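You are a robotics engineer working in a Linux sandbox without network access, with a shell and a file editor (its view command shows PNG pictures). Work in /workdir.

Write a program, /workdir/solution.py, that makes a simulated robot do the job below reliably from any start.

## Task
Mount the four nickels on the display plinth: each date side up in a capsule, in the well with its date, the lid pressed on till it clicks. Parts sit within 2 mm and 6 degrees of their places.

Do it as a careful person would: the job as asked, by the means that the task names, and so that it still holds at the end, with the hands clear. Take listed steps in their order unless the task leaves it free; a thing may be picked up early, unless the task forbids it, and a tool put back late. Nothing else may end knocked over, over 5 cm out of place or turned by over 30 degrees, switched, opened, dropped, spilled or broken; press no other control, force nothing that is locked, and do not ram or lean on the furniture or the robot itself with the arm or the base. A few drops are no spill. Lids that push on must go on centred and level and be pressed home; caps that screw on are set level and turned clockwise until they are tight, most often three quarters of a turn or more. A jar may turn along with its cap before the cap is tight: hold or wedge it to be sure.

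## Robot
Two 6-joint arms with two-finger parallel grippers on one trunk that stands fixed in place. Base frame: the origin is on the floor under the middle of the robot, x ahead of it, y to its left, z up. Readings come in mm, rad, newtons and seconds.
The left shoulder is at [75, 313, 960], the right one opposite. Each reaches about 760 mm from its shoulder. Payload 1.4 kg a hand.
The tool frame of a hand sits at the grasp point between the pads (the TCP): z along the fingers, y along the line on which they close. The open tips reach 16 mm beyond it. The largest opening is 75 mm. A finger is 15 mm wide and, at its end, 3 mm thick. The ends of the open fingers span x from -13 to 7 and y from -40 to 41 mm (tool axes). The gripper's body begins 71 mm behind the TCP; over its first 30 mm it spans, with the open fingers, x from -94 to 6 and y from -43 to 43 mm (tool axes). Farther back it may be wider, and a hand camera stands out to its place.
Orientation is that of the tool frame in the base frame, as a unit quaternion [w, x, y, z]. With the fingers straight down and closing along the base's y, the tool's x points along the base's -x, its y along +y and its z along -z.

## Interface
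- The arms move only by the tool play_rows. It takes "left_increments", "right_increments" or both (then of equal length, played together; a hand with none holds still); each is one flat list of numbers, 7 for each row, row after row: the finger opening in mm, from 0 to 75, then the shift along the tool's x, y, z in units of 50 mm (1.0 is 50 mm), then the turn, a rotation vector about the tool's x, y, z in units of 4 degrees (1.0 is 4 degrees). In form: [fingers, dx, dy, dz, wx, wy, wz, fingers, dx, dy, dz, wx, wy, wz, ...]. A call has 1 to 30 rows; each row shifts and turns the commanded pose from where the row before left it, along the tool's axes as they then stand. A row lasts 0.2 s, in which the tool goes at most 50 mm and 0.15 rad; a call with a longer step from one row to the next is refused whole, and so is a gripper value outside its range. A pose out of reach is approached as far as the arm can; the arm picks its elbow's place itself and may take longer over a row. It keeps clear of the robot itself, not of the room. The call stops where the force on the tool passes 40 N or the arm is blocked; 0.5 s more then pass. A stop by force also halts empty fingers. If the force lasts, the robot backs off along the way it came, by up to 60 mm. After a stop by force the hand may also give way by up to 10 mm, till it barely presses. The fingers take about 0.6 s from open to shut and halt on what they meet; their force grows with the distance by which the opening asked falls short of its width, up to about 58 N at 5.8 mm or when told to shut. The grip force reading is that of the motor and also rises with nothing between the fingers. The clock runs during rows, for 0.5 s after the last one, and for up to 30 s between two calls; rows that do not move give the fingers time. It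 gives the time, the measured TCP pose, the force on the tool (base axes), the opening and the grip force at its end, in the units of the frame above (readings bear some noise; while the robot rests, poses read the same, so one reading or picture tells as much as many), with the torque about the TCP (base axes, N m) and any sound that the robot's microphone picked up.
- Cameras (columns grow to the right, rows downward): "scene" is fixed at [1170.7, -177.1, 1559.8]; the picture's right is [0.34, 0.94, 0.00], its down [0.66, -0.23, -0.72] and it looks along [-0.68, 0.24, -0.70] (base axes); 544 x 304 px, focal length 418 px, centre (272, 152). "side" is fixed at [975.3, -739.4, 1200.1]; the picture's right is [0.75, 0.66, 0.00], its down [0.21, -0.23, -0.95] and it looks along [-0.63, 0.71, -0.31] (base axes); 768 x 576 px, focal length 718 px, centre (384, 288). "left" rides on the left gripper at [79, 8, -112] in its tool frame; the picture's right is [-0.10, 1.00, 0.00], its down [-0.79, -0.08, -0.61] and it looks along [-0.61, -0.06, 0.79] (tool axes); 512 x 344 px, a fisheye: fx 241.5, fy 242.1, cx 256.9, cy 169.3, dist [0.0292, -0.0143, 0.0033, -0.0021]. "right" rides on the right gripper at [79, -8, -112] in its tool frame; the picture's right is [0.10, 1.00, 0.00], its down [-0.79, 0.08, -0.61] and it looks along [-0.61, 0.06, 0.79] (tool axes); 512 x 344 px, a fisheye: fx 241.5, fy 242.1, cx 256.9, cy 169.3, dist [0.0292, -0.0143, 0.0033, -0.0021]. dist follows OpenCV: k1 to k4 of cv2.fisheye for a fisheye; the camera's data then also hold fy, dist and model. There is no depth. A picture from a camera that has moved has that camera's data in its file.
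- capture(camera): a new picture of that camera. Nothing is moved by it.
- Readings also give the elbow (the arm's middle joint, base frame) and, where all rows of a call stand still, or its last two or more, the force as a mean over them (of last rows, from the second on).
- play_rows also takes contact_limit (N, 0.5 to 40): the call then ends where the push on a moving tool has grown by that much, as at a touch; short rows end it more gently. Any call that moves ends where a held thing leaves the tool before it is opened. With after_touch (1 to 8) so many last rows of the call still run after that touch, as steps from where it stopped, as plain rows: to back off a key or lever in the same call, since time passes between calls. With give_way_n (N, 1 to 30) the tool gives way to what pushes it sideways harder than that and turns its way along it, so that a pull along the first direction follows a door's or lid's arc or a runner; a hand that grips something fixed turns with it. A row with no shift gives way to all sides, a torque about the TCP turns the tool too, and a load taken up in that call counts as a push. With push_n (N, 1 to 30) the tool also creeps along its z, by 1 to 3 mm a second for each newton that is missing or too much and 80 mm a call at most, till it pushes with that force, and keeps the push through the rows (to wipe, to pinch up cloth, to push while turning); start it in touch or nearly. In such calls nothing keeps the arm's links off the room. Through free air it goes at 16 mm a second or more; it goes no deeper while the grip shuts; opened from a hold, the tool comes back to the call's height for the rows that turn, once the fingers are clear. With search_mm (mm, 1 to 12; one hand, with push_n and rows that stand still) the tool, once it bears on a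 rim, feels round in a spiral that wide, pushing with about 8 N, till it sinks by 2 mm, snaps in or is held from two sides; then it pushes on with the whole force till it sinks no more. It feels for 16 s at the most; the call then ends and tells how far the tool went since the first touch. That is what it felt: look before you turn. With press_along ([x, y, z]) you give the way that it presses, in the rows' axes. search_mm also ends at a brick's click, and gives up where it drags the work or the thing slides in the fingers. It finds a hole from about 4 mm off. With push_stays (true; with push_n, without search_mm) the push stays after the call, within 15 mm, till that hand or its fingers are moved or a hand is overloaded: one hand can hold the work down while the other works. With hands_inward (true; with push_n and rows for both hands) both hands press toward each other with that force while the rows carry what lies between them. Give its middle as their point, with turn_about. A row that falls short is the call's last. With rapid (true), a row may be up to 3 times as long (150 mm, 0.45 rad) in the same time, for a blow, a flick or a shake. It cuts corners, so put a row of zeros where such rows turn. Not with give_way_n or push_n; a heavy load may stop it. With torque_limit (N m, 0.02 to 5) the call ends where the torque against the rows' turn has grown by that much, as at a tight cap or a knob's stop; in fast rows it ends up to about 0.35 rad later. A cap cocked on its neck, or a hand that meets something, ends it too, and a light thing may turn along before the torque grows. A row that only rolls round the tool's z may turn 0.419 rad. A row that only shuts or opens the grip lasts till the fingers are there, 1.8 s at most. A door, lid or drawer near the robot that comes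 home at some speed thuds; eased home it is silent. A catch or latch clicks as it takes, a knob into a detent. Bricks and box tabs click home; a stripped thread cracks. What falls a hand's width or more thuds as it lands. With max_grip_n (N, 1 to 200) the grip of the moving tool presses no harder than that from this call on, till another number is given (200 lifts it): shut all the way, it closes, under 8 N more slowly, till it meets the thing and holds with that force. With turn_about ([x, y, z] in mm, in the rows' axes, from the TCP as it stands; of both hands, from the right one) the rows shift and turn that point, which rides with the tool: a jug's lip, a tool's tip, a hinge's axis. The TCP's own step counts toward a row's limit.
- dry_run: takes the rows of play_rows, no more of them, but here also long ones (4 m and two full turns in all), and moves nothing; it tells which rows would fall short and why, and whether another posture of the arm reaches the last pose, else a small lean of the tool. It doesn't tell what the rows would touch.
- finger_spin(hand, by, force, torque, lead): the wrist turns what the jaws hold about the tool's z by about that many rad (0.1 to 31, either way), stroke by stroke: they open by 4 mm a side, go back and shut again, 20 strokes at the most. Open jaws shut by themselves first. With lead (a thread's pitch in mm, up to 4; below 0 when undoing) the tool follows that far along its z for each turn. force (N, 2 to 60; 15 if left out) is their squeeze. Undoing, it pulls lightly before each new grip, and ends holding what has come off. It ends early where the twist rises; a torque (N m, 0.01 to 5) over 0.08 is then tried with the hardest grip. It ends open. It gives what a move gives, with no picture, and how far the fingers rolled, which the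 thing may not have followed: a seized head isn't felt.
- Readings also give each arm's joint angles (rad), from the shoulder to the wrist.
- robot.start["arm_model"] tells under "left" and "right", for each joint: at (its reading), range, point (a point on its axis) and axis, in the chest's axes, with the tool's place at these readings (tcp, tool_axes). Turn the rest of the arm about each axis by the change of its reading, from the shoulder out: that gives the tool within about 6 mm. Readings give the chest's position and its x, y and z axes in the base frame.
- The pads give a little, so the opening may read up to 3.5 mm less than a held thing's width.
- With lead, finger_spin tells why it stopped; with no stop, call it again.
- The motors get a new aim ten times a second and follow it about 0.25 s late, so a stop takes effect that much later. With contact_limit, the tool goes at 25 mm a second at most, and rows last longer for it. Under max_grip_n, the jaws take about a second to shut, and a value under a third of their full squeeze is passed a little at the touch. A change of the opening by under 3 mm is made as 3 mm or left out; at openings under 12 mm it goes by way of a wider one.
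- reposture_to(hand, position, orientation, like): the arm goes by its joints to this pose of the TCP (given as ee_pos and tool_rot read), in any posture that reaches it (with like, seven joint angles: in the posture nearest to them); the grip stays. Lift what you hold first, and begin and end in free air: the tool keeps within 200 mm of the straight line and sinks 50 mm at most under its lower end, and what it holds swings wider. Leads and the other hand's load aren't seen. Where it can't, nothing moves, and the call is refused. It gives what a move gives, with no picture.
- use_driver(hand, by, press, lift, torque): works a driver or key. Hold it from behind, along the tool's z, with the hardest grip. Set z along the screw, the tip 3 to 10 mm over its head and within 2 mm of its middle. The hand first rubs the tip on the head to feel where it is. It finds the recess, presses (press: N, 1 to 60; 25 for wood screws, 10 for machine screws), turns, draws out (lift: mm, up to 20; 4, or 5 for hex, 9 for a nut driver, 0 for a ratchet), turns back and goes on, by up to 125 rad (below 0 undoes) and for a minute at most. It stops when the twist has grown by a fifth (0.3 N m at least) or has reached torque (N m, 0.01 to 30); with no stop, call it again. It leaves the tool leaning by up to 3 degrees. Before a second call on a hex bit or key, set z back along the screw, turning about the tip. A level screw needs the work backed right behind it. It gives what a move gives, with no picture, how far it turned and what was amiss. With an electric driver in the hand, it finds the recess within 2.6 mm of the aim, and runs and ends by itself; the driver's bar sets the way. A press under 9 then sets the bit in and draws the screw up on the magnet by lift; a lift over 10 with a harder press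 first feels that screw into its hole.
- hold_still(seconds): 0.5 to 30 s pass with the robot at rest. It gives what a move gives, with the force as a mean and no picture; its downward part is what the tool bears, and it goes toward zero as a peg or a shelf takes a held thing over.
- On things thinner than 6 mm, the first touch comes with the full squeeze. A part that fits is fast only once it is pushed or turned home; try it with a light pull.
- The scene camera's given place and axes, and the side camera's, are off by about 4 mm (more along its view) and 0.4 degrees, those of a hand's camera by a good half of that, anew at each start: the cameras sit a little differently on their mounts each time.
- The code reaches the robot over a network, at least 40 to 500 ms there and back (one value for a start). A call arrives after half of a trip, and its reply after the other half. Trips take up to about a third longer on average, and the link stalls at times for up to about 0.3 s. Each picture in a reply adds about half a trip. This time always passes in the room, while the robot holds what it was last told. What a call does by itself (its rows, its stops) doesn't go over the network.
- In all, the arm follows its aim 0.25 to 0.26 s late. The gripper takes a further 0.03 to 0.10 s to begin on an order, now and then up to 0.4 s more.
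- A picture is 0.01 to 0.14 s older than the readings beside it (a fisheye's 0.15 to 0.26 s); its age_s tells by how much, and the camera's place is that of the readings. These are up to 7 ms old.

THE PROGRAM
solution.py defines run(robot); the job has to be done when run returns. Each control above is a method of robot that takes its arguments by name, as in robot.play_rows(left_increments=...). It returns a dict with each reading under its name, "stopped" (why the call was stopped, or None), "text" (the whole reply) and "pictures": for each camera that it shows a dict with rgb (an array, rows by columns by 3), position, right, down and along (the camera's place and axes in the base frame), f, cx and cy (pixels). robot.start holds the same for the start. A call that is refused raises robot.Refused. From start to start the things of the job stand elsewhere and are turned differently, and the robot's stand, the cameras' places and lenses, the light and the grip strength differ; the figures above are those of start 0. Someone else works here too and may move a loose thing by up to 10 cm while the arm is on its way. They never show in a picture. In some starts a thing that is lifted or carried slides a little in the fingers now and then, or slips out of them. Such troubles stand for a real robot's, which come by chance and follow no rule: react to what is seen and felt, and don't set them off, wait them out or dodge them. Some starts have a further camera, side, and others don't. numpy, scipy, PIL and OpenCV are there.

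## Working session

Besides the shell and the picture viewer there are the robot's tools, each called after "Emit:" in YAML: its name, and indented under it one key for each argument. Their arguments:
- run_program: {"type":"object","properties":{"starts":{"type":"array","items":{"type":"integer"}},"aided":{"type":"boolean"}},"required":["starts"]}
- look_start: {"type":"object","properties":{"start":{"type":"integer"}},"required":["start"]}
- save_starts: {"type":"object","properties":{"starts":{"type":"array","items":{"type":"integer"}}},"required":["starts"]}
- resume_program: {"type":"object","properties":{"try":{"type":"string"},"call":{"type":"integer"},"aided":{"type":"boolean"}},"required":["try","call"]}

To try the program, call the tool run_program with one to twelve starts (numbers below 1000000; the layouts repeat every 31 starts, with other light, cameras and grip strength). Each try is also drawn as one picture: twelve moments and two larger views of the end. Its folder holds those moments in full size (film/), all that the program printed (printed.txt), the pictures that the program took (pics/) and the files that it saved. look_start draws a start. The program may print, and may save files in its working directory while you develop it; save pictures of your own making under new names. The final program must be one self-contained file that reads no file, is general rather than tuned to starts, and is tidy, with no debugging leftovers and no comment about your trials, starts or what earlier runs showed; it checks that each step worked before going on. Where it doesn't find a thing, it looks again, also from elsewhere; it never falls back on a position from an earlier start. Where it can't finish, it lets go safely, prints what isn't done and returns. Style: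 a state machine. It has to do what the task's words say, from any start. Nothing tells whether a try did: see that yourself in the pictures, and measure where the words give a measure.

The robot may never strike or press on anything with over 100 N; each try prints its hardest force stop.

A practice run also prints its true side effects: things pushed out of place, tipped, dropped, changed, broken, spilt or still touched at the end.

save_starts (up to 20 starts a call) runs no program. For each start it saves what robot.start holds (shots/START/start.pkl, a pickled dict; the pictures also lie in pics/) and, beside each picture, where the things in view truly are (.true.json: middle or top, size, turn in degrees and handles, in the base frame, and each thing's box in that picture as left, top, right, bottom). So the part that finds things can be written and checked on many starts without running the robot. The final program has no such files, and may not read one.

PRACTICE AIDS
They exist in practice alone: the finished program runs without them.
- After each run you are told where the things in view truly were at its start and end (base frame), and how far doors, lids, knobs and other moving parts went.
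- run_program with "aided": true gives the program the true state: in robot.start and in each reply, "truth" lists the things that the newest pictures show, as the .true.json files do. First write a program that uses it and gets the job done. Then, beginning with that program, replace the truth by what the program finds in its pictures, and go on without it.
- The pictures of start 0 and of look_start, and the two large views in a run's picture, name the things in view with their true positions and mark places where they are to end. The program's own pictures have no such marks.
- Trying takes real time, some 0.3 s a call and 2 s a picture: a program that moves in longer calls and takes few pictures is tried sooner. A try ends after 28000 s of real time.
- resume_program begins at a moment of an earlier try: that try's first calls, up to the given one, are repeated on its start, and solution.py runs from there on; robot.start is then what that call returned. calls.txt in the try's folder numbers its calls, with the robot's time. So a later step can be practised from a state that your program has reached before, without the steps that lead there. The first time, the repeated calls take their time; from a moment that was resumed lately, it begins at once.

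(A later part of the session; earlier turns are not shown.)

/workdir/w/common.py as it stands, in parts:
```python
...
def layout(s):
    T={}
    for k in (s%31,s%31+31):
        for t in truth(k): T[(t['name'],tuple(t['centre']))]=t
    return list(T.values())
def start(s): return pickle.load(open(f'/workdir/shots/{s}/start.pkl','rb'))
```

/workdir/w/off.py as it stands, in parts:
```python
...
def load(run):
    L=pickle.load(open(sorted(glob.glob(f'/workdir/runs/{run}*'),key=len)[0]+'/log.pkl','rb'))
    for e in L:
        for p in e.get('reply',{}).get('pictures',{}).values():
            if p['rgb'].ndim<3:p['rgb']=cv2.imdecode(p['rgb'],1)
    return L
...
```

```bash
cd /workdir; cat src/g_plan.py src/y_dev.py
```

```text
# ------------------------------------------------------------------ where to slide the plinth when a well is out of reach
# Poses are (x, y, yaw) as the scene camera sees them.

GYRATION = 80.0         # turns the plinth's yaw into a length
ALLOWED_SHIFT, ALLOWED_TURN = 50.0, np.radians(30)
COMFORT = 12.0          # a margin beyond which nothing is gained
CELL, SHIFT_CELLS, RIM_CELLS, TURNS = 4.0, 48, 30, np.radians(np.arange(-93, 94, 3))


def leeway(home, x, y, yaw):
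    """How far a pose lies inside what still counts as the plinth's own place."""
    return np.minimum(ALLOWED_SHIFT - np.hypot(x - home[0], y - home[1]),
                      GYRATION * (ALLOWED_TURN - np.abs(wrap(yaw - home[2]))))


class Room:
    """The free table around the plinth: where there is no board and the picture shows no sharp edge."""

    def __init__(self, view, poses):
        plinth, self.start = next((board, flat(pose)) for board, pose in poses.items() if board.name == "plinth")
        self.middle = SHIFT_CELLS + RIM_CELLS
        axis = np.arange(-self.middle, self.middle + 1) * CELL
        ground = np.stack(np.meshgrid(axis + self.start[0], axis + self.start[1], TABLE_HEIGHT, indexing="ij"), -1)[:, :, 0]
        taken = np.zeros(ground.shape[:2], bool)
        for board, pose in poses.items():
            view.hide(transform(inverse(view.pose) @ pose, board.hull()), 6)
            if board is not plinth:
                taken |= (np.abs(transform(inverse(pose), ground)[..., :2]) < board.size / 2).all(-1)
        pixels = view.project(transform(inverse(view.pose), ground))
        shade = cv2.GaussianBlur(np.log(view.sample(pixels) + 30), (0, 0), 0.8)
        taken |= (np.hypot(*np.gradient(shade, axis=(0, 1))).max(2) > 0.16) & view.shows(pixels)
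        self.gap = np.maximum(ndimage.distance_transform_edt(~taken) - 0.5, 0) * CELL
        self.rim = polyline(np.array(plinth.hull())[[0, 2, 6, 4, 0]], ANY, 0, spacing=7, inset=0)[:, :3]

    def gap_at(self, points):
        cells = ((points[..., :2] - self.start[:2]) / CELL).round().astype(int) + self.middle
        return self.gap[tuple(np.clip(cells, 0, 2 * self.middle).T)]

    def best_pose(self, home, seats, circles, stay_home):
        """The margin and the pose, at the end of a free straight slide, that brings each seat into a circle of reach."""
        side = 2 * SHIFT_CELLS + 1
        gaps = np.full((len(TURNS), side, side), np.inf)
        for layer, turn in zip(gaps, TURNS):
            for i, j in (transform(frame(turn=(self.start[2] + turn) * UP), self.rim)[:, :2] / CELL).round().astype(int):
                np.minimum(layer, self.gap[RIM_CELLS + i:, RIM_CELLS + j:][:side, :side], out=layer)
        origin = np.array([len(TURNS) // 2, SHIFT_CELLS, SHIFT_CELLS])[:, None]
        steps = np.indices(gaps.shape).reshape(3, -1) - origin
        x, y, yaw = self.start[:, None] + steps[[1, 2, 0]] * np.array([CELL, CELL, TURNS[1] - TURNS[0]])[:, None]
        margin = np.minimum(leeway(home, x, y, yaw) if stay_home else np.inf, np.full(len(x), COMFORT))
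        for seat in seats:
            spot = x + 1j * y + np.exp(1j * yaw) * complex(*seat[:2])
            margin = np.minimum(margin, np.max([radius - np.abs(spot - complex(*centre[:2])) for centre, radius in circles], 0))
        wanted = np.clip(gaps[tuple(origin)], 3, COMFORT)
        for share in np.linspace(0, 1, 17)[1:]:
            gap = gaps[tuple(origin + (share * steps).round().astype(int))]
            margin = np.minimum(margin, np.where(gap > 0, COMFORT * gap / wanted, -np.inf))
        best = np.argmax(margin - 0.04 * (np.hypot(x - home[0], y - home[1]) + GYRATION * np.abs(wrap(yaw - home[2]))))
        return margin[best], np.array([x[best], y[best], yaw[best]])


class Pinch:
    """A hold on the plinth: one finger in an empty well, the other on the outside, toward side."""

    def __init__(self, arm, seat, side, plinth):
        outer = np.where(side, side * np.r_[plinth.size / 2, 0], seat)
        inner = seat + WELL_RADIUS * side
        self.arm, self.side, self.width = arm, side, length(outer - inner)
        self.place, self.outside = (inner + outer) / 2 + (PLINTH_TOP - WELL_DEPTH) * UP, outer + 12 * side

    def stance(self, pose, tilt_degrees):
        """The stance that holds the plinth at pose, with some reach to spare; None if there is none."""
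        away = (transform(pose, self.place) - self.arm.base) * (1, 1, 0)
        yaw = heading(away) + wrap(2 * (heading(pose[:3, :3] @ self.side) + np.pi / 2 - heading(away))) / 2
        return self.arm.stance_for(transform(pose, self.place) + 8 * away / length(away), yaw, tilt_degrees)


# DEV-BEGIN
import pickle
np.set_printoptions(precision=2, suppress=True, linewidth=220)
LOG = []
OUT = []
TRUTH = [None]


def say(*words):
    OUT.append(" ".join(str(np.round(w, 2)) if isinstance(w, (float, np.ndarray)) else str(w) for w in words))


def trace(kind, arm, *more):
    r = arm.reading
    entry = dict(kind=kind, hand=arm.hand, aim=arm.aim.copy(), q=arm.joints(), bias=arm.bias.copy(), mount=arm.mount, tool=arm.pose((0, 0, 0)),
                 opening=arm.read("opening"), t=r["time_s"], trim=arm.trim.copy())
    if kind in ("play", "reposture"):
        extra = [l for l in r["text"].split("\n") if not l.startswith(("left_", "right_", "chest", "time_s")) and "joints allow" not in l]
        say(" ", kind, arm.hand[0], r["time_s"], "tip", arm.pose()[:3, 3], "lag", (1e3 * (arm.aim - arm.joints())).round(1), "F", arm.read("contact_force"),
            "op", arm.read("opening"), arm.read("finger_force"), r["stopped"] or "", *extra)
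    elif kind == "picture":
        entry["reply"] = more[0]
        TRUTH[:] = [more[0].get("truth")]
        entry["n"] = sum(e["kind"] == "picture" for e in LOG)
        say("  picture", entry["n"])
    elif kind == "locate":
        entry.update(board=more[0].name, pose=more[0].pose.copy(), edges=more[0].edges(), held=arm.held and arm.held.kind.name, held_at=arm.held_at)
        say("  locate", more[0].name, more[1].count, more[1].share, more[1].state[:3], np.degrees(more[1].state[3:6]), more[1].state[6:10])
    elif kind in ("sight", "held"):
        entry.update(part=more[0].kind.name, place=more[0].place.copy(), pose=more[0].board.pose.copy(), held_at=arm.held_at, tilt=arm.stance.tilt)
        say("  " + kind, more[0].kind.name, more[1].count, more[1].share, more[1].state[:2], more[1].state[8:10], "->", more[0].place + more[1].state[:3])
    elif kind == "calibrate":
        say("  calibrate", more[0].share, more[0].state[:3], more[0].state[6])
    LOG.append(entry)


def truth(part):
    """(dz, tilt) of the true thing of the part's kind nearest to where it is believed to be, and its offset from the plinth's well."""
    t = TRUTH[0]
    if not t:
        return ""
    t = t["things"] if isinstance(t, dict) else t
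    key = {"capsule": "coin capsule", "coin": "nickel", "lid": "capsule lid"}[part.kind.name]
    c = [x for x in t if key in x["name"]]
    if not c:
        return "truth: none"
    x = min(c, key=lambda x: length(x["centre"] - part.position()))
    p = [x for x in t if x["name"] == "display plinth"]
    o = ""
    if p and part.board.name == "plinth":
        o = (transform(inverse(level(*p[0]["centre"][:2], np.radians(p[0]["yaw"]))), x["centre"]) - min(ROW, key=lambda r: length(r - part.place)))[:2].round(1)
    return f"truth {x['name']} z {x['centre'][2] - 760} tilt {x.get('tilt')} {o}"


class Counted:
    """The robot, with its calls counted for checkpoints."""
    def __init__(self, robot):
        self.robot, self.start, self.Refused, self.calls = robot, robot.start, robot.Refused, 0

    def __getattr__(self, name):
        if name.startswith("__"):
        def call(**k):
            self.calls += 1
            return getattr(self.robot, name)(**k)
        return call

    def __reduce__(self):
        return (int, (self.calls,))


def checkpoint(job, state=None):
    if isinstance(job.robot, Counted):
        say("@", job.robot.calls, state and state.__name__)
        job.resume = state and state.__name__
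        pickle.dump(job, open(f"job{job.robot.calls}.pkl", "wb"))


def restore(robot, path):
    job = pickle.load(open(path, "rb"))
    robot.calls = job.robot
    for holder in [job] + job.arms:
        holder.robot = robot
    return job


def dump():
    for e in LOG:
        if "reply" in e:
            e["reply"] = dict(pictures={k: dict(p, rgb=cv2.imencode(".jpg", p["rgb"], [1, 97, cv2.IMWRITE_JPEG_SAMPLING_FACTOR, 0x111111])[1]) for k, p in e["reply"]["pictures"].items()},
                              truth=e["reply"].get("truth"))
    pickle.dump(LOG, open("log.pkl", "wb"))
    open("out.txt", "w").write("\n".join(OUT) + "\n")
# DEV-END
```

```bash
cd /workdir; cat src/h_job.py
```

```text
# ------------------------------------------------------------------ the job

CARRY_HEIGHT = TABLE_HEIGHT + 58
STROKE = 14.0           # of the plinth, between two looks


class Well:
    def __init__(self, seat):
        self.seat, self.coin, self.stack, self.clicked = seat, None, [], False

    def wants(self):
        return (CAPSULE, COIN, LID, None)[len(self.stack)]


class Errand:
    """One part's way with one arm: to a well, or to a place where the other arm can take it over."""

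    def __init__(self, arm, part, board, place, well=None):
        self.arm, self.part, self.board, self.place, self.well = arm, part, board, place, well


class Job:
    """The state machine: each state is a method that gives the next one."""

    def __init__(self, robot):
        self.robot = robot
        self.arms = [Arm(robot, "left"), Arm(robot, "right")]
        self.boards = [Board(name) for name in ("plinth", "coin", "capsule", "lid")]
        self.plinth, self.coin_board = self.boards[:2]
        self.wells = [Well(seat) for seat in ROW]
        self.seen = {}          # the boards' poses as the scene camera gives them
        self.home = self.handle = self.active = self.errand = None

    # ---- moving about

    def retract(self, arm):
        arm.travel(arm.toward(arm.pose()[:3, 3], 440), max(CARRY_HEIGHT, arm.pose()[2, 3]))
        arm.rise(TABLE_HEIGHT + 150)

    def park(self):
        arm, self.active = self.active, None
        if arm:
            self.retract(arm)
            arm.use(UPRIGHT)
            arm.move(arm.joints_for(np.array([250, arm.base[1] + 20 * arm.side, TABLE_HEIGHT + 200])))

    def ready(self, arm, stance):
        """Parks the other arm and brings this one into a stance."""
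        if self.active is not arm:
            self.park()
        elif arm.stance is not stance:
            self.retract(arm)
        self.active = arm
        if arm.stance is not stance:
            away = (arm.pose()[:3, 3] - arm.base) * (1, 1, 0)
            arm.use(stance)
            arm.move(arm.joints_for(arm.base * (1, 1, 0) + away * 420 / length(away) + (TABLE_HEIGHT + 130) * UP))

    def look(self, arm, board, span=0):
        view = arm.view()
        bare = view.hidden.copy()
        if arm.held:
            view.hide(transform(inverse(arm.mount) @ frame(arm.held_at, arm.stance.level), arm.held.kind.hull()))
        if not (locate(arm, board, view, span) or locate(arm, board, view, 130, 180)):
            raise Trouble(f"the {board.name} board is not seen")
        note_dates(arm, board, view)
        view.hidden = bare
        return view

    def visit(self, arm, board, place):
        """Brings the tip over a place of a board and sees where the board is."""
        for _ in range(3):
            expected = transform(board.pose, place)
            arm.travel(expected, CARRY_HEIGHT)
            view = self.look(arm, board, 110)
            if length(transform(board.pose, place) - expected) < 25:
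                return view
        raise Trouble(f"the {board.name} board keeps moving")

    def steer(self, arm, board, place, across, heights, point=None):
        """Settles until the camera sees the tip, or another point of the tool, near enough to a place of the board."""
        def near():
            miss[:] = arm.pose(point)[:3, 3] - transform(board.pose, place)
            say("MISS", miss @ board.pose[:3, :3])  # DEV
            return length(miss[:2]) < across + slack and heights[0] - slack < miss[2] < heights[1] + slack

        miss = np.zeros(3)
        for slack in np.arange(14) * 0.05:
            arm.settle(transform(board.pose, place), point)
            view = self.look(arm, board) if near() else None
            found = view is not None and near()
            arm.trim -= (0.5 if slack else 0.8) * miss * (1, 1, not heights[0] < miss[2] < heights[1] or across > 3)
            if found:
                return view
        raise Trouble("the hand does not settle")

    def picture(self, camera):
        reply = self.robot.capture(camera=camera)
        trace("picture", self.arms[0], reply)  # DEV
        return View(reply["pictures"][camera])

    def spare(self, position):
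        return max(arm.spare(position) for arm in self.arms)

    def well_spare(self, well):
        return self.spare(transform(self.plinth.pose, well.seat))

    # ---- states: finding things

    def survey(self):
        view = View(self.robot.start["pictures"]["scene"])
        orders = (self.boards, self.boards[:2] + self.boards[:1:-1])
        found = max((find_boards(view, view.pose, order, []) for order in orders),
                    key=lambda found: sum(score for score, _ in found.values()))
        for board, (score, pose) in found.items():
            board.pose = self.seen[board] = pose
        return self.calibrate

    def calibrate(self):
        for arm in self.arms:
            arm.reposture(arm.joints_for(np.array([260, arm.base[1] + 20 * arm.side, TABLE_HEIGHT + 195])))
            arm.calibrate()
        return self.read_dates

    def read_dates(self):
        """Pairs each well with the coin whose label looks the same."""
        for board in (self.coin_board, self.plinth):
            arm = max(self.arms, key=lambda arm: arm.spare(board.pose[:3, 3]))
            self.ready(arm, OVERHEAD)
            arm.opening = 75.0
            for k in (1, 2, 0, 3):
                if board.dates[k][0] < 0.9:
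                    self.visit(arm, board, board.labels[k] + (0, 35, 0))
        if any(patch is None for _, patch in self.plinth.dates + self.coin_board.dates):
            return self.decide
        likeness = np.array([[cv2.matchTemplate(coin, well[6:-6, 8:-8], cv2.TM_CCOEFF_NORMED).max()
                              for _, coin in self.coin_board.dates] for _, well in self.plinth.dates])
        orders = sorted(itertools.permutations(range(len(ROW))), key=lambda order: -likeness[range(len(ROW)), order].sum())
        say("DATES", orders[0], likeness, [round(s, 1) for s, _ in self.plinth.dates + self.coin_board.dates])  # DEV
        pickle.dump((self.plinth.dates, self.coin_board.dates), open("dates.pkl", "wb"))  # DEV
        for well, k in zip(self.wells, orders[0]):
            well.coin = self.coin_board.parts[k]
        return self.decide

    # ---- states: choosing the next step

    def decide(self):
        for arm in self.arms:
            arm.measure_reach()
        waiting = [well for well in self.wells if not well.clicked]
        say("DECIDE", [round(arm.reach) for arm in self.arms], [round(self.well_spare(well)) for well in self.wells])  # DEV
        if not waiting:
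            return self.finish
        astray = self.home is not None and leeway(self.home, *flat(self.seen[self.plinth])) < 2
        work = [well for well in waiting if well is not self.handle or not (astray or self.well_spare(well) < 0)]
        if not work or any(self.well_spare(well) < (-5 if well.stack else 0) for well in work):
            return self.slide
        if self.wells[0].coin is None:
            return self.read_dates
        self.errand = min((option for well in work for option in self.options(well)), key=lambda option: option[0])[1]
        return self.pick

    def options(self, well):
        """The errands that bring the well's next part to it or nearer, each with its rank."""
        kind, target = well.wants(), transform(self.plinth.pose, well.seat)
        mounted = [part for other in self.wells for part in other.stack]
        parts = [well.coin] if kind is COIN else [part for board in self.boards for part in board.parts if part.kind is kind]
        for part, arm in itertools.product(parts, self.arms):
            covered = any(other.place[2] + other.kind.hollow > part.place[2] + 1 for other in part.board.parts_at(part.place)
                          if other is not part)
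            if part in mounted or covered or arm.spare(part.position()) < -5:
                continue
            ease = (arm is not self.active, self.well_spare(well), -arm.spare(part.position()))
            if arm.spare(target) > -5:
                yield (part.board.name == kind.name, *ease), Errand(arm, part, self.plinth, well.seat + kind.ends * UP, well)
                continue
            for seat in ROW:
                shared = min(other.spare(transform(self.coin_board.pose, seat)) for other in self.arms)
                below = self.coin_board.parts_at(seat)
                if shared > 0 and (not below or kind is not COIN and all(other.kind is COIN for other in below)):
                    top = PEDESTAL_TOP + sum(other.kind.height for other in below)
                    yield (2 + len(below), *ease, -shared), Errand(arm, part, self.coin_board, seat + (top - kind.hollow) * UP)

    # ---- states: handling parts

    def pick(self):
        arm, part = self.errand.arm, self.errand.part
        kind, board = part.kind, part.board
        say("PICK", kind.name, arm.hand, board.name, part.place, "spare", arm.spare(part.position()))  # DEV
        self.ready(arm, OVERHEAD)
        arm.opening = 2 * kind.radius + 11
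        sight(arm, part, self.visit(arm, board, part.place))
        if not sight(arm, part, self.steer(arm, board, part.place + (kind.height + 7) * UP, 4, (-4, 4))):
            raise Trouble(f"the {kind.name} is not seen")
        sight(arm, part, self.steer(arm, board, part.place + kind.grip * UP, 1.5, (-0.8, 0.6)))
        arm.grip(0, max_grip_n=20)
        if abs(arm.read("opening") + 1 - 2 * kind.radius) > 2.5:
            raise Trouble(f"the {kind.name} is not gripped")
        arm.held_at = transform(inverse(arm.pose((0, 0, 0))), part.position()) * (1, 0, 1)
        say("HELD", arm.stance.level.T @ (arm.held_at - arm.tip), arm.read("opening"))  # DEV
        arm.held = part
        board.parts.remove(part)
        arm.rise(CARRY_HEIGHT)
        return self.put

    def put(self):
        errand = self.errand
        arm, part, board, well = errand.arm, errand.part, errand.board, errand.well
        place = errand.place.copy()
        if well and well.stack:
            place[:2] = well.stack[0].place[:2]
        above_tip = (arm.stance.level.T @ (arm.held_at - arm.tip))[2]
        release = np.r_[place[:2], part.kind.released + above_tip if well else place[2] + 0.7]
        say("PUT", part.kind.name, arm.hand, board.name, release, "spare", arm.spare(transform(board.pose, place)))  # DEV
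        sight_held(arm, self.visit(arm, board, place))
        sight_held(arm, self.steer(arm, board, release + 9 * UP, 4, (-4, 4), arm.held_at))
        self.steer(arm, board, release, 0.5 if well else 1.2, (-1.2, 1.0), arm.held_at)
        arm.grip(2 * part.kind.radius + 7)
        arm.held, part.board, part.place = None, board, place
        board.parts.append(part)
        arm.rise(CARRY_HEIGHT - 15)
        return self.check

    def check(self):
        errand = self.errand
        arm, part, well = errand.arm, errand.part, errand.well
        aimed = part.place.copy()
        there = sight(arm, part, self.look(arm, errand.board))
        say("CHECK", part.kind.name, there, part.place - aimed, truth(part))  # DEV
        if well:
            well.stack.append(part)
            if part.kind is LID:
                return self.press
        return self.decide

    def press(self):
        arm, well = self.errand.arm, self.errand.well
        arm.opening = 3.0
        top = np.r_[well.stack[0].place[:2], LID.ends + LID.height]
        self.steer(arm, self.plinth, top + 10 * UP, 4, (-4, 4))
        self.steer(arm, self.plinth, top + 4 * UP, 1.0, (-1.5, 1.5))
        joints = arm.joints_for(transform(self.plinth.pose, top))
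        way = 0.4 * arm.pose()[:3, 2] * (1, 1, 0) - UP
        for force in (2, 6, 10, 13, 16, 18):
            aim = arm.exert(joints, force * way)
            arm.play(arm.ramp([aim], 6) + [aim])
            if "snap" in arm.reading["text"] or "click" in arm.reading["text"]:
                well.clicked = True
                break
        say("PRESS", force, well.clicked, (1e3 * (arm.aim - arm.joints())).round())  # DEV
        arm.move(joints, pace=10)
        arm.rise(CARRY_HEIGHT - 15)
        there = sight(arm, well.stack[-1], self.look(arm, self.plinth))
        say("PRESSED", there, well.stack[-1].place[:2] - well.seat[:2], truth(well.stack[-1]))  # DEV
        if not well.clicked:
            raise Trouble("the lid does not click")
        return self.decide

    # ---- states: sliding the plinth

    def slide(self):
        """Slides the plinth to where the arms reach the wells that wait; if they can, near its own place."""
        plinth = self.plinth
        self.park()
        view = self.picture("scene")
        for board in self.boards:
            pose = follow(view, board, self.seen[board], 120)
            self.seen[board] = board.pose if pose is None else pose
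        room = Room(view, self.seen)
        self.home = room.start if self.home is None else self.home
        offset = (self.seen[plinth] - plinth.pose)[:3, 3]
        circles = [(arm.base + offset, arm.reach) for arm in self.arms]
        waiting = [well for well in self.wells if not well.clicked]
        empty = [well for well in waiting if not well.stack]
        margin, goal = room.best_pose(self.home, [well.seat for well in waiting], circles, True)
        if margin < 6 and len(waiting) > 1:
            self.handle = self.handle or max(empty, key=lambda well: self.spare(transform(level(*self.home), well.seat)))
            margin, goal = room.best_pose(self.home, [well.seat for well in waiting if well is not self.handle], circles, False)
        say("SLIDE", margin, (goal - room.start) * (1, 1, 57.3), "offset", offset)  # DEV
        if margin < 0:
            raise Trouble("there is no room to slide the plinth into reach")
        path = [frame(-offset) @ level(*pose) for pose in np.linspace(room.start, goal, 7)]
        pinch, stance = self.choose_pinch(empty, path, room)
        arm = pinch.arm
        self.ready(arm, stance)
        arm.opening = pinch.width + 20
        self.visit(arm, plinth, pinch.place)
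        self.steer(arm, plinth, pinch.place + 13 * UP, 4, (-4, 4))
        self.steer(arm, plinth, pinch.place + 5 * UP, 2.5, (-2, 2))
        aim = arm.exert(arm.joints_for(transform(plinth.pose, pinch.place)), -1.5 * UP)
        arm.play(arm.ramp([aim], 6) + [aim])
        arm.grip(0, max_grip_n=30)
        say("PINCH", arm.hand, pinch.place, pinch.width, np.degrees(stance.tilt), stance.roll, arm.read("opening"))  # DEV
        self.tow(arm, pinch, goal)
        arm.move(arm.now(), pace=10)
        arm.grip(pinch.width + 14)
        arm.rise(CARRY_HEIGHT)
        self.look(arm, plinth, 60)
        return self.decide

    def choose_pinch(self, empty, path, room):
        """The hold that lasts longest along the path, and the stance that takes it."""
        best = ((0,), None, None)
        for arm, well, tilt in itertools.product(self.arms, empty, (42, 46, 36)):
            for side in [(0, -1, 0)] + [(np.sign(well.seat[0]), 0, 0)] * (well in self.wells[::len(ROW) - 1]):
                pinch = Pinch(arm, well.seat, np.array(side, float), self.plinth)
                stances = list(itertools.takewhile(bool, (pinch.stance(pose, tilt) for pose in path)))
                if len(stances) > 1 and room.gap_at(transform(level(*room.start), pinch.outside)) > 0:
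                    merit = (len(stances), pinch.width > 20, tilt == 42, -abs(stances[0].roll))
                    best = max(best, (merit, pinch, stances[0]), key=lambda option: option[0])
        if best[1] is None:
            raise Trouble("the plinth is out of reach")
        return best[1:]

    def tow(self, arm, pinch, goal):
        """Draws the held plinth straight toward goal, stroke by stroke, for as long as the arm can follow."""
        def left():
            gap = goal - flat(self.seen[self.plinth])
            return np.r_[gap[:2], GYRATION * wrap(gap[2])]

        plinth, pull, whole = self.plinth, 5.5, left()
        height, yaw = arm.pose()[2, 3], heading(arm.pose()[:3, 2]) - flat(plinth.pose)[2]
        for _ in range(int(length(whole) / 7) + 6):
            before = left()
            if length(before) < 4 or not -7 < arm.read("opening") - pinch.width < 4:
                break
            step = before - whole * max(0, (before @ whole / length(whole) - STROKE) / length(whole))
            way, hand = step / length(step), arm.pose()
            pose = level(*flat(plinth.pose) + step / (1, 1, GYRATION))
            target = pose @ inverse(plinth.pose) @ hand
            joints = arm.chain.solve(frame((*target[:2, 3], height), tool_turn(heading(target[:3, 2]), arm.stance.tilt)),
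                                     arm.now(), arm.tip)
            if joints is None or not arm.chain.allows(joints - arm.bias, 0.2):
                break
            force = pull * way * (1, 1, 0)
            torque = (pull * GYRATION * way[2] + np.cross(plinth.pose[:3, 3] - hand[:3, 3], force)[2]) * UP
            aim = arm.exert(joints, force, torque)
            arm.play(arm.ramp([aim], 8) + [aim])
            seen = follow(self.picture("scene"), plinth, self.seen[plinth], 40)
            if seen is None:
                raise Trouble("the plinth is not seen")
            plinth.pose = level(*flat(plinth.pose) + flat(seen) - flat(self.seen[plinth]))
            self.seen[plinth] = seen
            say("TOW", pull, step, before - left(), "twist", np.degrees(wrap(heading(arm.pose()[:3, 2]) - flat(plinth.pose)[2] - yaw)),  # DEV
                "z", arm.pose()[2, 3] - height, arm.read("opening"), (1e3 * (arm.aim - arm.joints())).round())  # DEV
            pull = np.clip(pull + 0.1 * (step - (before - left())) @ way, 3, 9)

    # ---- states: the end

    def finish(self):
        self.park()
        say("DONE")  # DEV
        return None
```

```bash
cd /workdir; ls runs; cat w/e.sh w/o.sh w/sh.py w/off.py w/common.py; cat runs/020_start2/out.txt | cut -c1-230
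```

```text
003_start1
004_start1
005_start1
006_start1
007_start1
008_start1
009_start1
010_start1
011_start1
012_start1
012_start22
013_start1
013_start22
014_start22
015_start22
016_start1
016_start22
017_start22
018_start0
019_start0
020_start2
# events of a run: sh w/e.sh RUNPREFIX [pattern]
for d in /workdir/runs/$1*; do echo "== $d"; awk '/^  picture/{n=$2;next} /^@/{c=$2;next} /^MISS/{m++;l=$0;next} /^  (play|reposture)/{if($0~/stopped|heard/){sub(/lag.*\] F/,"F");print "   " substr($0,1,200)};next} /^  /{if($0~/^  (locate|sight|held|follow|calibrate)/)next} {if(m){$0=$0 " (" m " " substr(l,5) ")"};m=0;gsub(/  +/," ");gsub(/\[ /,"[");print "@" c "/" n " " $0}' $d/out.txt | grep -a "${2:-.}" | cut -c1-220; done
# compact view of a run's log
f=$(ls -d /workdir/runs/$1*)/out.txt
awk '/^  picture/{printf "[%s]",$2;next} /^  (play|reposture)/{ if (P=="" && $0 !~ /op [0-9.]+ [0-9.]+ +[a-zA-Z]/) next; sub(/lag.*\] F/,"F")} /^  locate/{ if (L=="") {printf "%s/%s ",$3,$4; next}} /^MISS/{m=$0;n++;next} /^  (sight|held)/{ if (L=="") sub(/\[.*\] ->/,"->")} {if(n){printf "(%d)%s ",n,m;n=0}; gsub(/  +/," "); print}' P=$P L=$L $f | cut -c1-230
# montage of logged pictures: python sh.py RUN crop scale cols idx...
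import sys,glob,pickle,cv2,numpy as np
from off import load
L=[e for e in load(sys.argv[1]) if e['kind']=='picture']
crop={'full':(0,344,0,512),'top':(0,230,0,512),'tip':(85,185,197,317),'mid':(50,200,157,357)}[sys.argv[2]];sc=float(sys.argv[3]);cols=int(sys.argv[4]);T=[]
idx=[]
for a in sys.argv[5:]:
    idx+=list(range(*map(int,a.split(':')))) if ':' in a else [int(a)]
for i in idx:
    p=list(L[i]['reply']['pictures'].values())[0];im=cv2.resize(p['rgb'][crop[0]:crop[1],crop[2]:crop[3],::-1],None,fx=sc,fy=sc,interpolation=cv2.INTER_CUBIC)
    cv2.putText(im,str(i),(3,14),0,.5,(0,255,0));T.append(im)
while len(T)%cols:T.append(T[0]*0)
cv2.imwrite('/workdir/w/m.png',np.vstack([np.hstack(T[i:i+cols]) for i in range(0,len(T),cols)]))
# offline helpers on logged runs
import sys,glob,pickle;sys.path.insert(0,'/workdir/w')
from lib import *
def load(run):
    L=pickle.load(open(sorted(glob.glob(f'/workdir/runs/{run}*'),key=len)[0]+'/log.pkl','rb'))
    for e in L:
        for p in e.get('reply',{}).get('pictures',{}).values():
            if p['rgb'].ndim<3:p['rgb']=cv2.imdecode(p['rgb'],1)
    return L
def masked(e,held=None,level=None):
    v=View(list(e['reply']['pictures'].values())[0])
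    for hull in [(h+(0,e['opening']/2,0))*(1,s,1) for h in FINGER_HULLS for s in(-1,1)]+[BODY_HULL]: v.hide(transform(inverse(e['mount']),hull))
    if held: v.hide(transform(inverse(e['mount'])@frame(held[1],level),{'capsule':CAPSULE,'coin':COIN,'lid':LID}[held[0]].hull()))
    return v
def pairs(L):
    out={}
    for e in L:
        if e['kind']=='picture': p=e
        if e['kind']=='locate': out[p['n']]=(p,e)
    return out
def draw(v,fit,k=0,sc=3,box=None):
    im=cv2.resize(np.clip(v.lens['rgb'][...,::-1]*1.0,0,255).astype(np.uint8),None,fx=sc,fy=sc,interpolation=cv2.INTER_CUBIC)
    px,out,st,vis=fit.found[k]
    for p,o,s,w,r in zip(px,out,st,vis,fit.residual):
        if w: cv2.circle(im,tuple(((p+o*r+.5)*sc).round().astype(int).tolist()),1,(0,255,0) if abs(r)<.7 and s>0 else (0,0,255),-1)
    return im if box is None else im[box[0]*sc:box[1]*sc,box[2]*sc:box[3]*sc]
import json,glob,pickle,numpy as np
def truth(s):
    T={}
    for f in glob.glob(f'/workdir/shots/{s}/pics/*.true.json'):
        for t in json.load(open(f))['things']:
            T[(t['name'],tuple(t['centre']))]=t
    return list(T.values())
def layout(s):
    T={}
    for k in (s%31,s%31+31):
        for t in truth(k): T[(t['name'],tuple(t['centre']))]=t
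    return list(T.values())
def start(s): return pickle.load(open(f'/workdir/shots/{s}/start.pkl','rb'))
  reposture l 4.1 tip [261.57 320.66 955.64] lag [ -6.6 -10.1  10.9  -4.9  -9.7  -5.1] F [3.0, -1.7, 0.4] op 75.1 0.0 
  play l 6.0 tip [260.31 320.84 955.02] lag [-2.7 -6.1  4.7 -3.4 -6.6 -3.2] F [2.2, -1.4, 0.9] op 19.7 0.0 
  picture 0
  play l 8.2 tip [260.11 320.88 955.08] lag [-3.3 -4.8  3.9 -3.3 -8.1 -5.3] F [2.3, -0.4, -0.3] op 44.6 0.1 
  picture 1
  play l 10.3 tip [259.97 321.04 954.96] lag [-3.1 -4.7  3.2 -3.1 -8.3 -3.2] F [0.8, -0.1, 0.8] op 74.5 0.1 
  picture 2
  calibrate 0.59 [ 2.72  1.48 -1.15] -0.07
  reposture r 12.2 tip [ 261.91 -318.99  955.99] lag [ -5.1 -16.3  16.9 -10.2  -2.4  -7. ] F [2.7, 0.7, 1.9] op 75.1 0.2 
  play r 14.1 tip [ 260.15 -319.14  955.47] lag [-3.  -5.7  6.  -5.8 -0.5 -1.9] F [1.0, 0.3, 0.1] op 20.5 0.0 
  picture 3
  play r 16.2 tip [ 260.14 -319.    955.41] lag [-5.1 -5.9  5.9 -5.8 -2.4 -3. ] F [1.5, 0.8, 0.3] op 45.4 0.2 
  picture 4
  play r 18.4 tip [ 259.96 -319.25  955.29] lag [-1.2 -5.4  4.9 -5.4  1.7  2. ] F [0.5, 0.1, -0.2] op 75.1 0.1 
  picture 5
  calibrate 0.9 [ 1.8   0.38 -3.32] -0.16
@ 14 read_dates
  play r 23.9 tip [ 474.49 -338.41  890.9 ] lag [ -3.8   6.5   3.  -23.2  -8.1  15.9] F [-2.7, 2.3, 0.3] op 75.1 0.1 
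  play r 28.6 tip [478.25 -34.72 820.77] lag [  2.4  13.  -16.9  16.3   3.8   0. ] F [-3.7, -1.2, 0.4] op 75.1 0.1 
  picture 6
  locate coin 178 0.96 [-0.01  0.1  -2.72] [-0.59 -0.65  0.18] [-0.02 -0.09  0.    0.  ]
  play r 30.6 tip [473.34 -76.57 811.76] lag [-11.2 -20.5  10.6  -5.4   1.2  -2.1] F [3.6, 1.3, -0.7] op 75.1 0.1 
  picture 7
  locate coin 226 0.97 [-0.62  0.34 -0.19] [-1.13  0.16 -0.37] [-0.  -0.1  0.   0. ]
  play r 33.6 tip [599.19 -56.33 822.06] lag [-6.5 12.2 -7.2  2.9 -5.2  0.1] F [-9.5, -0.9, -0.6] op 75.1 0.0 
  picture 8
  locate plinth 414 1.0 [1.1  2.78 0.84] [-0.98  0.27 -1.49] [ 0.27  0.05 -0.15  0.07]
  play r 35.8 tip [607.11 -78.03 823.53] lag [ -5.4  18.6 -18.    4.3   4.1   0. ] F [1.3, 0.9, -0.3] op 75.1 0.2 
  picture 9
  locate plinth 450 1.0 [-0.29  0.31  1.19] [-0.16  0.05 -0.01] [ 0.34  0.06 -0.17  0.06]
  play r 37.9 tip [ 616.77 -100.81  824.5 ] lag [-1.3 11.5 -0.4 -6.1  4.5  3.1] F [-7.9, -0.8, 1.3] op 75.1 0.0 
  picture 10
  locate plinth 455 1.0 [ 0.17 -0.59 -0.29] [-0.05  0.   -0.04] [ 0.37  0.08 -0.15  0.08]
DATES (1, 3, 0, 2) [[0.5  0.68 0.67 0.74]
 [0.75 0.8  0.81 0.92]
 [0.95 0.82 0.86 0.74]
 [0.8  0.76 0.81 0.72]] [1.2, 1.2, 1.0, 0.9, 1.1, 1.2, 1.2, 1.2]
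DECIDE [601, 596] [-21, -60, -101, -143]
@ 25 slide
  play r 41.5 tip [ 473.59 -147.87  822.21] lag [ -7.1 -17.5  20.  -21.    4.3  -2. ] F [4.6, -0.3, -2.5] op 75.1 0.1 
  play r 43.9 tip [ 470.01 -147.25  902.9 ] lag [ -0.7  -7.1 -18.9  12.7   4.2  -2. ] F [0.1, 0.5, -1.4] op 75.1 0.2 
  play r 48.2 tip [ 253.9  -316.55  961.49] lag [-6.  -9.7 15.  -1.2 11.3 -7. ] F [3.1, 0.6, 0.9] op 75.1 0.0 
  picture 11
  follow plinth 455 1.0
  follow coin 221 0.94
  follow capsule 310 0.86
  follow lid 222 0.84
SLIDE 12.0 [-96. -32. -57.] offset [-0.7  -2.73  0.  ]
  play l 52.4 tip [480.03 343.56 895.89] lag [  3.5   6.8  14.1 -12.8  10.3   5.3] F [1.4, 0.6, 1.8] op 74.5 0.1 
  play l 58.4 tip [604.91 -52.52 821.79] lag [  3.7  24.2 -39.8  29.6   1.2  -5.7] F [-8.0, 6.3, -0.2] op 55.6 0.1 
  picture 12
  locate plinth 82 0.22 [-4.96  1.93 -2.91] [ 1.33 -2.73  0.34] [ 0.07  0.02  0.11 -0.01]
  locate plinth 82 0.22 [-4.96  1.93 -2.91] [ 1.33 -2.73  0.34] [ 0.07  0.02  0.11 -0.01]
Traceback (most recent call last):
  File "solution.py", line 12, in run
    state=state()
  File "/workdir/w/lib.py", line 1024, in slide
    self.visit(arm, plinth, pinch.place)
    ~~~~~~~~~~^^^^^^^^^^^^^^^^^^^^^^^^^^
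  File "/workdir/w/lib.py", line 812, in visit
    view = self.look(arm, board, 110)
  File "/workdir/w/lib.py", line 802, in look
    raise Trouble(f"the {board.name} board is not seen")
lib.Trouble: the plinth board is not seen
```

```bash
cd /workdir/w; python -c "
from common import *
import cv2
T=[start(s)['pictures']['scene']['rgb'][...,::-1] for s in (2,0,8,30,26,11)]
T=[cv2.resize(t,(544,304)) for t in T]
cv2.imwrite('m.png',np.vstack([np.hstack(T[i:i+3]) for i in (0,3)]))
for s in range(31):
    L=layout(s)
    print(s,[ (t['name'][:9],t['centre'][:2],round(t['yaw'])) for t in L if t['name'] in ('display plinth',) or 'board' in t['name'] or 'tray' in t['name']])
" | cut -c1-200; python -c "
from common import *
print(sorted(set(t['name'] for s in range(31) for t in layout(s))))"
```

```text
0 [('display p', [652.0, 91.0], 21), ('lid board', [448.0, -107.0], -58), ('capsule b', [570.0, 318.0], -94), ('find boar', [423.0, 111.0], -86)]
1 [('display p', [489.0, -5.0], -90), ('lid board', [383.0, -204.0], -101), ('find boar', [330.0, -7.0], -74), ('capsule b', [371.0, 194.0], -107)]
2 [('display p', [673.0, -46.0], -13), ('find boar', [456.0, -54.0], -87), ('lid board', [542.0, -251.0], -106), ('capsule b', [460.0, 130.0], -81)]
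3 [('display p', [622.0, -63.0], 152), ('capsule b', [445.0, 148.0], -103), ('lid board', [559.0, -269.0], -81)]
4 [('display p', [600.0, -74.0], 160), ('lid board', [503.0, -288.0], -80), ('capsule b', [534.0, 142.0], -86)]
5 [('display p', [634.0, 153.0], 24), ('lid board', [409.0, -57.0], -75), ('find boar', [428.0, 153.0], -63), ('capsule b', [495.0, 349.0], -56)]
6 [('display p', [618.0, -74.0], 137), ('lid board', [442.0, -250.0], -90), ('find boar', [425.0, -42.0], -95), ('capsule b', [536.0, 156.0], -75)]
7 [('display p', [572.0, 112.0], 157), ('find boar', [386.0, 108.0], -92), ('capsule b', [532.0, 330.0], -86), ('lid board', [529.0, -137.0], -120)]
8 [('display p', [614.0, 29.0], 9), ('capsule b', [479.0, 208.0], -107), ('lid board', [524.0, -198.0], -122), ('find boar', [450.0, 0.0], -90)]
9 [('display p', [586.0, -58.0], -100), ('lid board', [401.0, -163.0], -71), ('capsule b', [371.0, 247.0], -59), ('find boar', [422.0, 53.0], -68)]
10 [('display p', [511.0, 64.0], 169), ('find boar', [325.0, 55.0], -97), ('capsule b', [473.0, 236.0], -104), ('lid board', [454.0, -102.0], -81)]
11 [('display p', [639.0, 34.0], -86), ('find boar', [474.0, 56.0], -90), ('capsule b', [579.0, 245.0], -60), ('lid board', [528.0, -161.0], -83)]
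12 [('display p', [662.0, 15.0], 162), ('lid board', [454.0, -147.0], -61)]
13 [('display p', [625.0, 26.0], 24), ('lid board', [455.0, -161.0], -50), ('capsule b', [454.0, 263.0], -96), ('find boar', [458.0, 65.0], -88)]
14 [('display p', [612.0, 26.0], -177), ('lid board', [534.0, -135.0], -117), ('find boar', [419.0, 130.0], -81)]
15 [('display p', [660.0, 158.0], -29), ('find boar', [428.0, 143.0], -81), ('lid board', [504.0, -42.0], -101), ('capsule b', [496.0, 323.0], -95)]
16 [('display p', [473.0, 94.0], -100), ('find boar', [313.0, 105.0], -89), ('capsule b', [356.0, 314.0], -91)]
17 [('display p', [559.0, 115.0], -97), ('capsule b', [506.0, 304.0], -99), ('lid board', [504.0, -116.0], -55)]
18 [('display p', [678.0, -19.0], 101), ('lid board', [526.0, -205.0], -102), ('find boar', [444.0, -4.0], -75)]
19 [('display p', [550.0, -99.0], -18), ('lid board', [402.0, -248.0], -92), ('find boar', [374.0, -31.0], -88), ('capsule b', [488.0, 124.0], -89)]
20 [('display p', [597.0, 9.0], -167), ('lid board', [507.0, -201.0], -83), ('find boar', [404.0, 11.0], -95), ('capsule b', [467.0, 218.0], -79)]
21 [('display p', [616.0, 78.0], -166), ('find boar', [362.0, 79.0], -97), ('capsule b', [516.0, 228.0], -64)]
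22 [('display p', [464.0, 5.0], -101), ('find boar', [311.0, 24.0], -95), ('capsule b', [417.0, 204.0], -77), ('lid board', [458.0, -206.0], -88)]
23 [('display p', [622.0, 87.0], -149), ('capsule b', [496.0, 316.0], -103)]
24 [('display p', [535.0, 114.0], -85), ('find boar', [393.0, 114.0], -89), ('capsule b', [414.0, 310.0], -114), ('lid board', [413.0, -74.0], -102)]
25 [('display p', [481.0, 89.0], 71), ('lid board', [353.0, -96.0], -95), ('find boar', [352.0, 117.0], -95), ('capsule b', [402.0, 311.0], -105)]
26 [('display p', [521.0, -12.0], -178), ('lid board', [441.0, -196.0], -76), ('find boar', [337.0, 14.0], -71), ('capsule b', [408.0, 199.0], -83)]
27 [('display p', [561.0, 99.0], -87), ('capsule b', [537.0, 299.0], -111), ('lid board', [531.0, -131.0], -112)]
28 [('display p', [668.0, -15.0], -96), ('lid board', [443.0, -134.0], -70), ('find boar', [487.0, 68.0], -74), ('capsule b', [527.0, 274.0], -80)]
29 [('display p', [526.0, 9.0], -109), ('capsule b', [447.0, 224.0], -93), ('lid board', [499.0, -210.0], -82)]
30 [('display p', [687.0, -99.0], -166), ('capsule b', [516.0, 157.0], -64)]
['capsule board', 'capsule lid', 'coin capsule', 'coin case lid', 'dark war nickel', 'display plinth', 'find board', 'lid board', 'modern nickel', 'old nickel', 'shiny nickel']
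```

View /workdir/w/m.png

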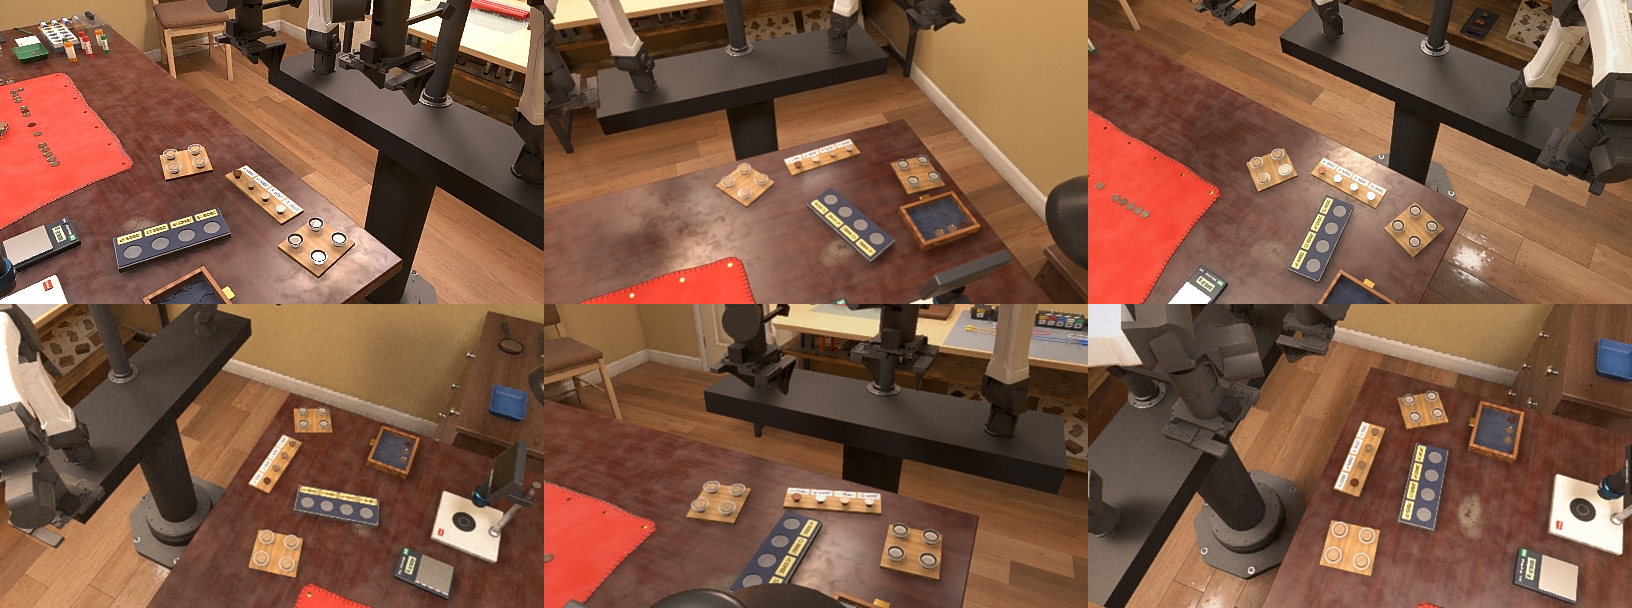

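```bash
cd /workdir/w; cat > t10.py <<'E'
from off import *
W,C=pickle.load(open('/workdir/runs/020_start2/dates.pkl','rb'))
def prep(p,mode):
    p=p.astype(np.float32)
    if mode==0: return p
    bg=cv2.GaussianBlur(cv2.dilate(p,np.ones((15,15))),(0,0),8)
    q=p/bg
    if mode==1: return q
    if mode==2: return q-cv2.GaussianBlur(q,(0,0),6)
    if mode==3: 
        l=np.log(p+10); return l-cv2.GaussianBlur(l,(0,0),6)
    if mode==4: 
        l=np.log(p+10); return cv2.GaussianBlur(l,(0,0),1.5)-cv2.GaussianBlur(l,(0,0),4)
for mode in range(5):
    L=np.array([[cv2.matchTemplate(prep(c,mode),prep(w,mode)[6:-6,8:-8],cv2.TM_CCOEFF_NORMED).max() for _,c in C] for _,w in W])
    s=sorted((L[range(4),o].sum(),o) for o in itertools.permutations(range(4)))
    print(mode,L.round(2).tolist(),s[-1],s[-2])
im=np.hstack([np.vstack([p for _,p in W]),np.vstack([p for _,p in C])]);cv2.imwrite('m.png',cv2.resize(im,None,fx=2,fy=2))
E
python t10.py
```

```text
0 [[0.5, 0.6800000071525574, 0.6700000166893005, 0.7400000095367432], [0.75, 0.800000011920929, 0.8100000023841858, 0.9200000166893005], [0.949999988079071, 0.8199999928474426, 0.8600000143051147, 0.7400000095367432], [0.800000011920929, 0.7599999904632568, 0.8100000023841858, 0.7200000286102295]] (np.float32(3.358698), (1, 3, 0, 2)) (np.float32(3.2956796), (3, 1, 0, 2))
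1 [[0.7699999809265137, 0.9599999785423279, 0.7400000095367432, 0.7599999904632568], [0.7099999785423279, 0.7699999809265137, 0.8100000023841858, 0.9700000286102295], [0.9399999976158142, 0.800000011920929, 0.8600000143051147, 0.7400000095367432], [0.7699999809265137, 0.7200000286102295, 0.8600000143051147, 0.75]] (np.float32(3.7328923), (1, 3, 0, 2)) (np.float32(3.5530076), (1, 3, 2, 0))
2 [[0.6299999952316284, 0.949999988079071, 0.6200000047683716, 0.6600000262260437], [0.5400000214576721, 0.6499999761581421, 0.699999988079071, 0.9399999976158142], [0.9300000071525574, 0.6899999976158142, 0.7900000214576721, 0.6000000238418579], [0.6200000047683716, 0.5699999928474426, 0.75, 0.6000000238418579]] (np.float32(3.5559344), (1, 3, 0, 2)) (np.float32(3.2901146), (1, 3, 2, 0))
3 [[0.6100000143051147, 0.9399999976158142, 0.6100000143051147, 0.6399999856948853], [0.5199999809265137, 0.6399999856948853, 0.6800000071525574, 0.9300000071525574], [0.9200000166893005, 0.6700000166893005, 0.7799999713897705, 0.5799999833106995], [0.6100000143051147, 0.550000011920929, 0.7300000190734863, 0.5799999833106995]] (np.float32(3.526715), (1, 3, 0, 2)) (np.float32(3.2644086), (1, 3, 2, 0))
4 [[0.5899999737739563, 0.9399999976158142, 0.6000000238418579, 0.6299999952316284], [0.5199999809265137, 0.6299999952316284, 0.6800000071525574, 0.9300000071525574], [0.9200000166893005, 0.6600000262260437, 0.7699999809265137, 0.5699999928474426], [0.6000000238418579, 0.5400000214576721, 0.7099999785423279, 0.5699999928474426]] (np.float32(3.5070903), (1, 3, 0, 2)) (np.float32(3.2418537), (1, 3, 2, 0))[ WARN:0@0.264] global loadsave.cpp:1063 imwrite_ Unsupported depth image for selected encoder is fallbacked to CV_8U.
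```

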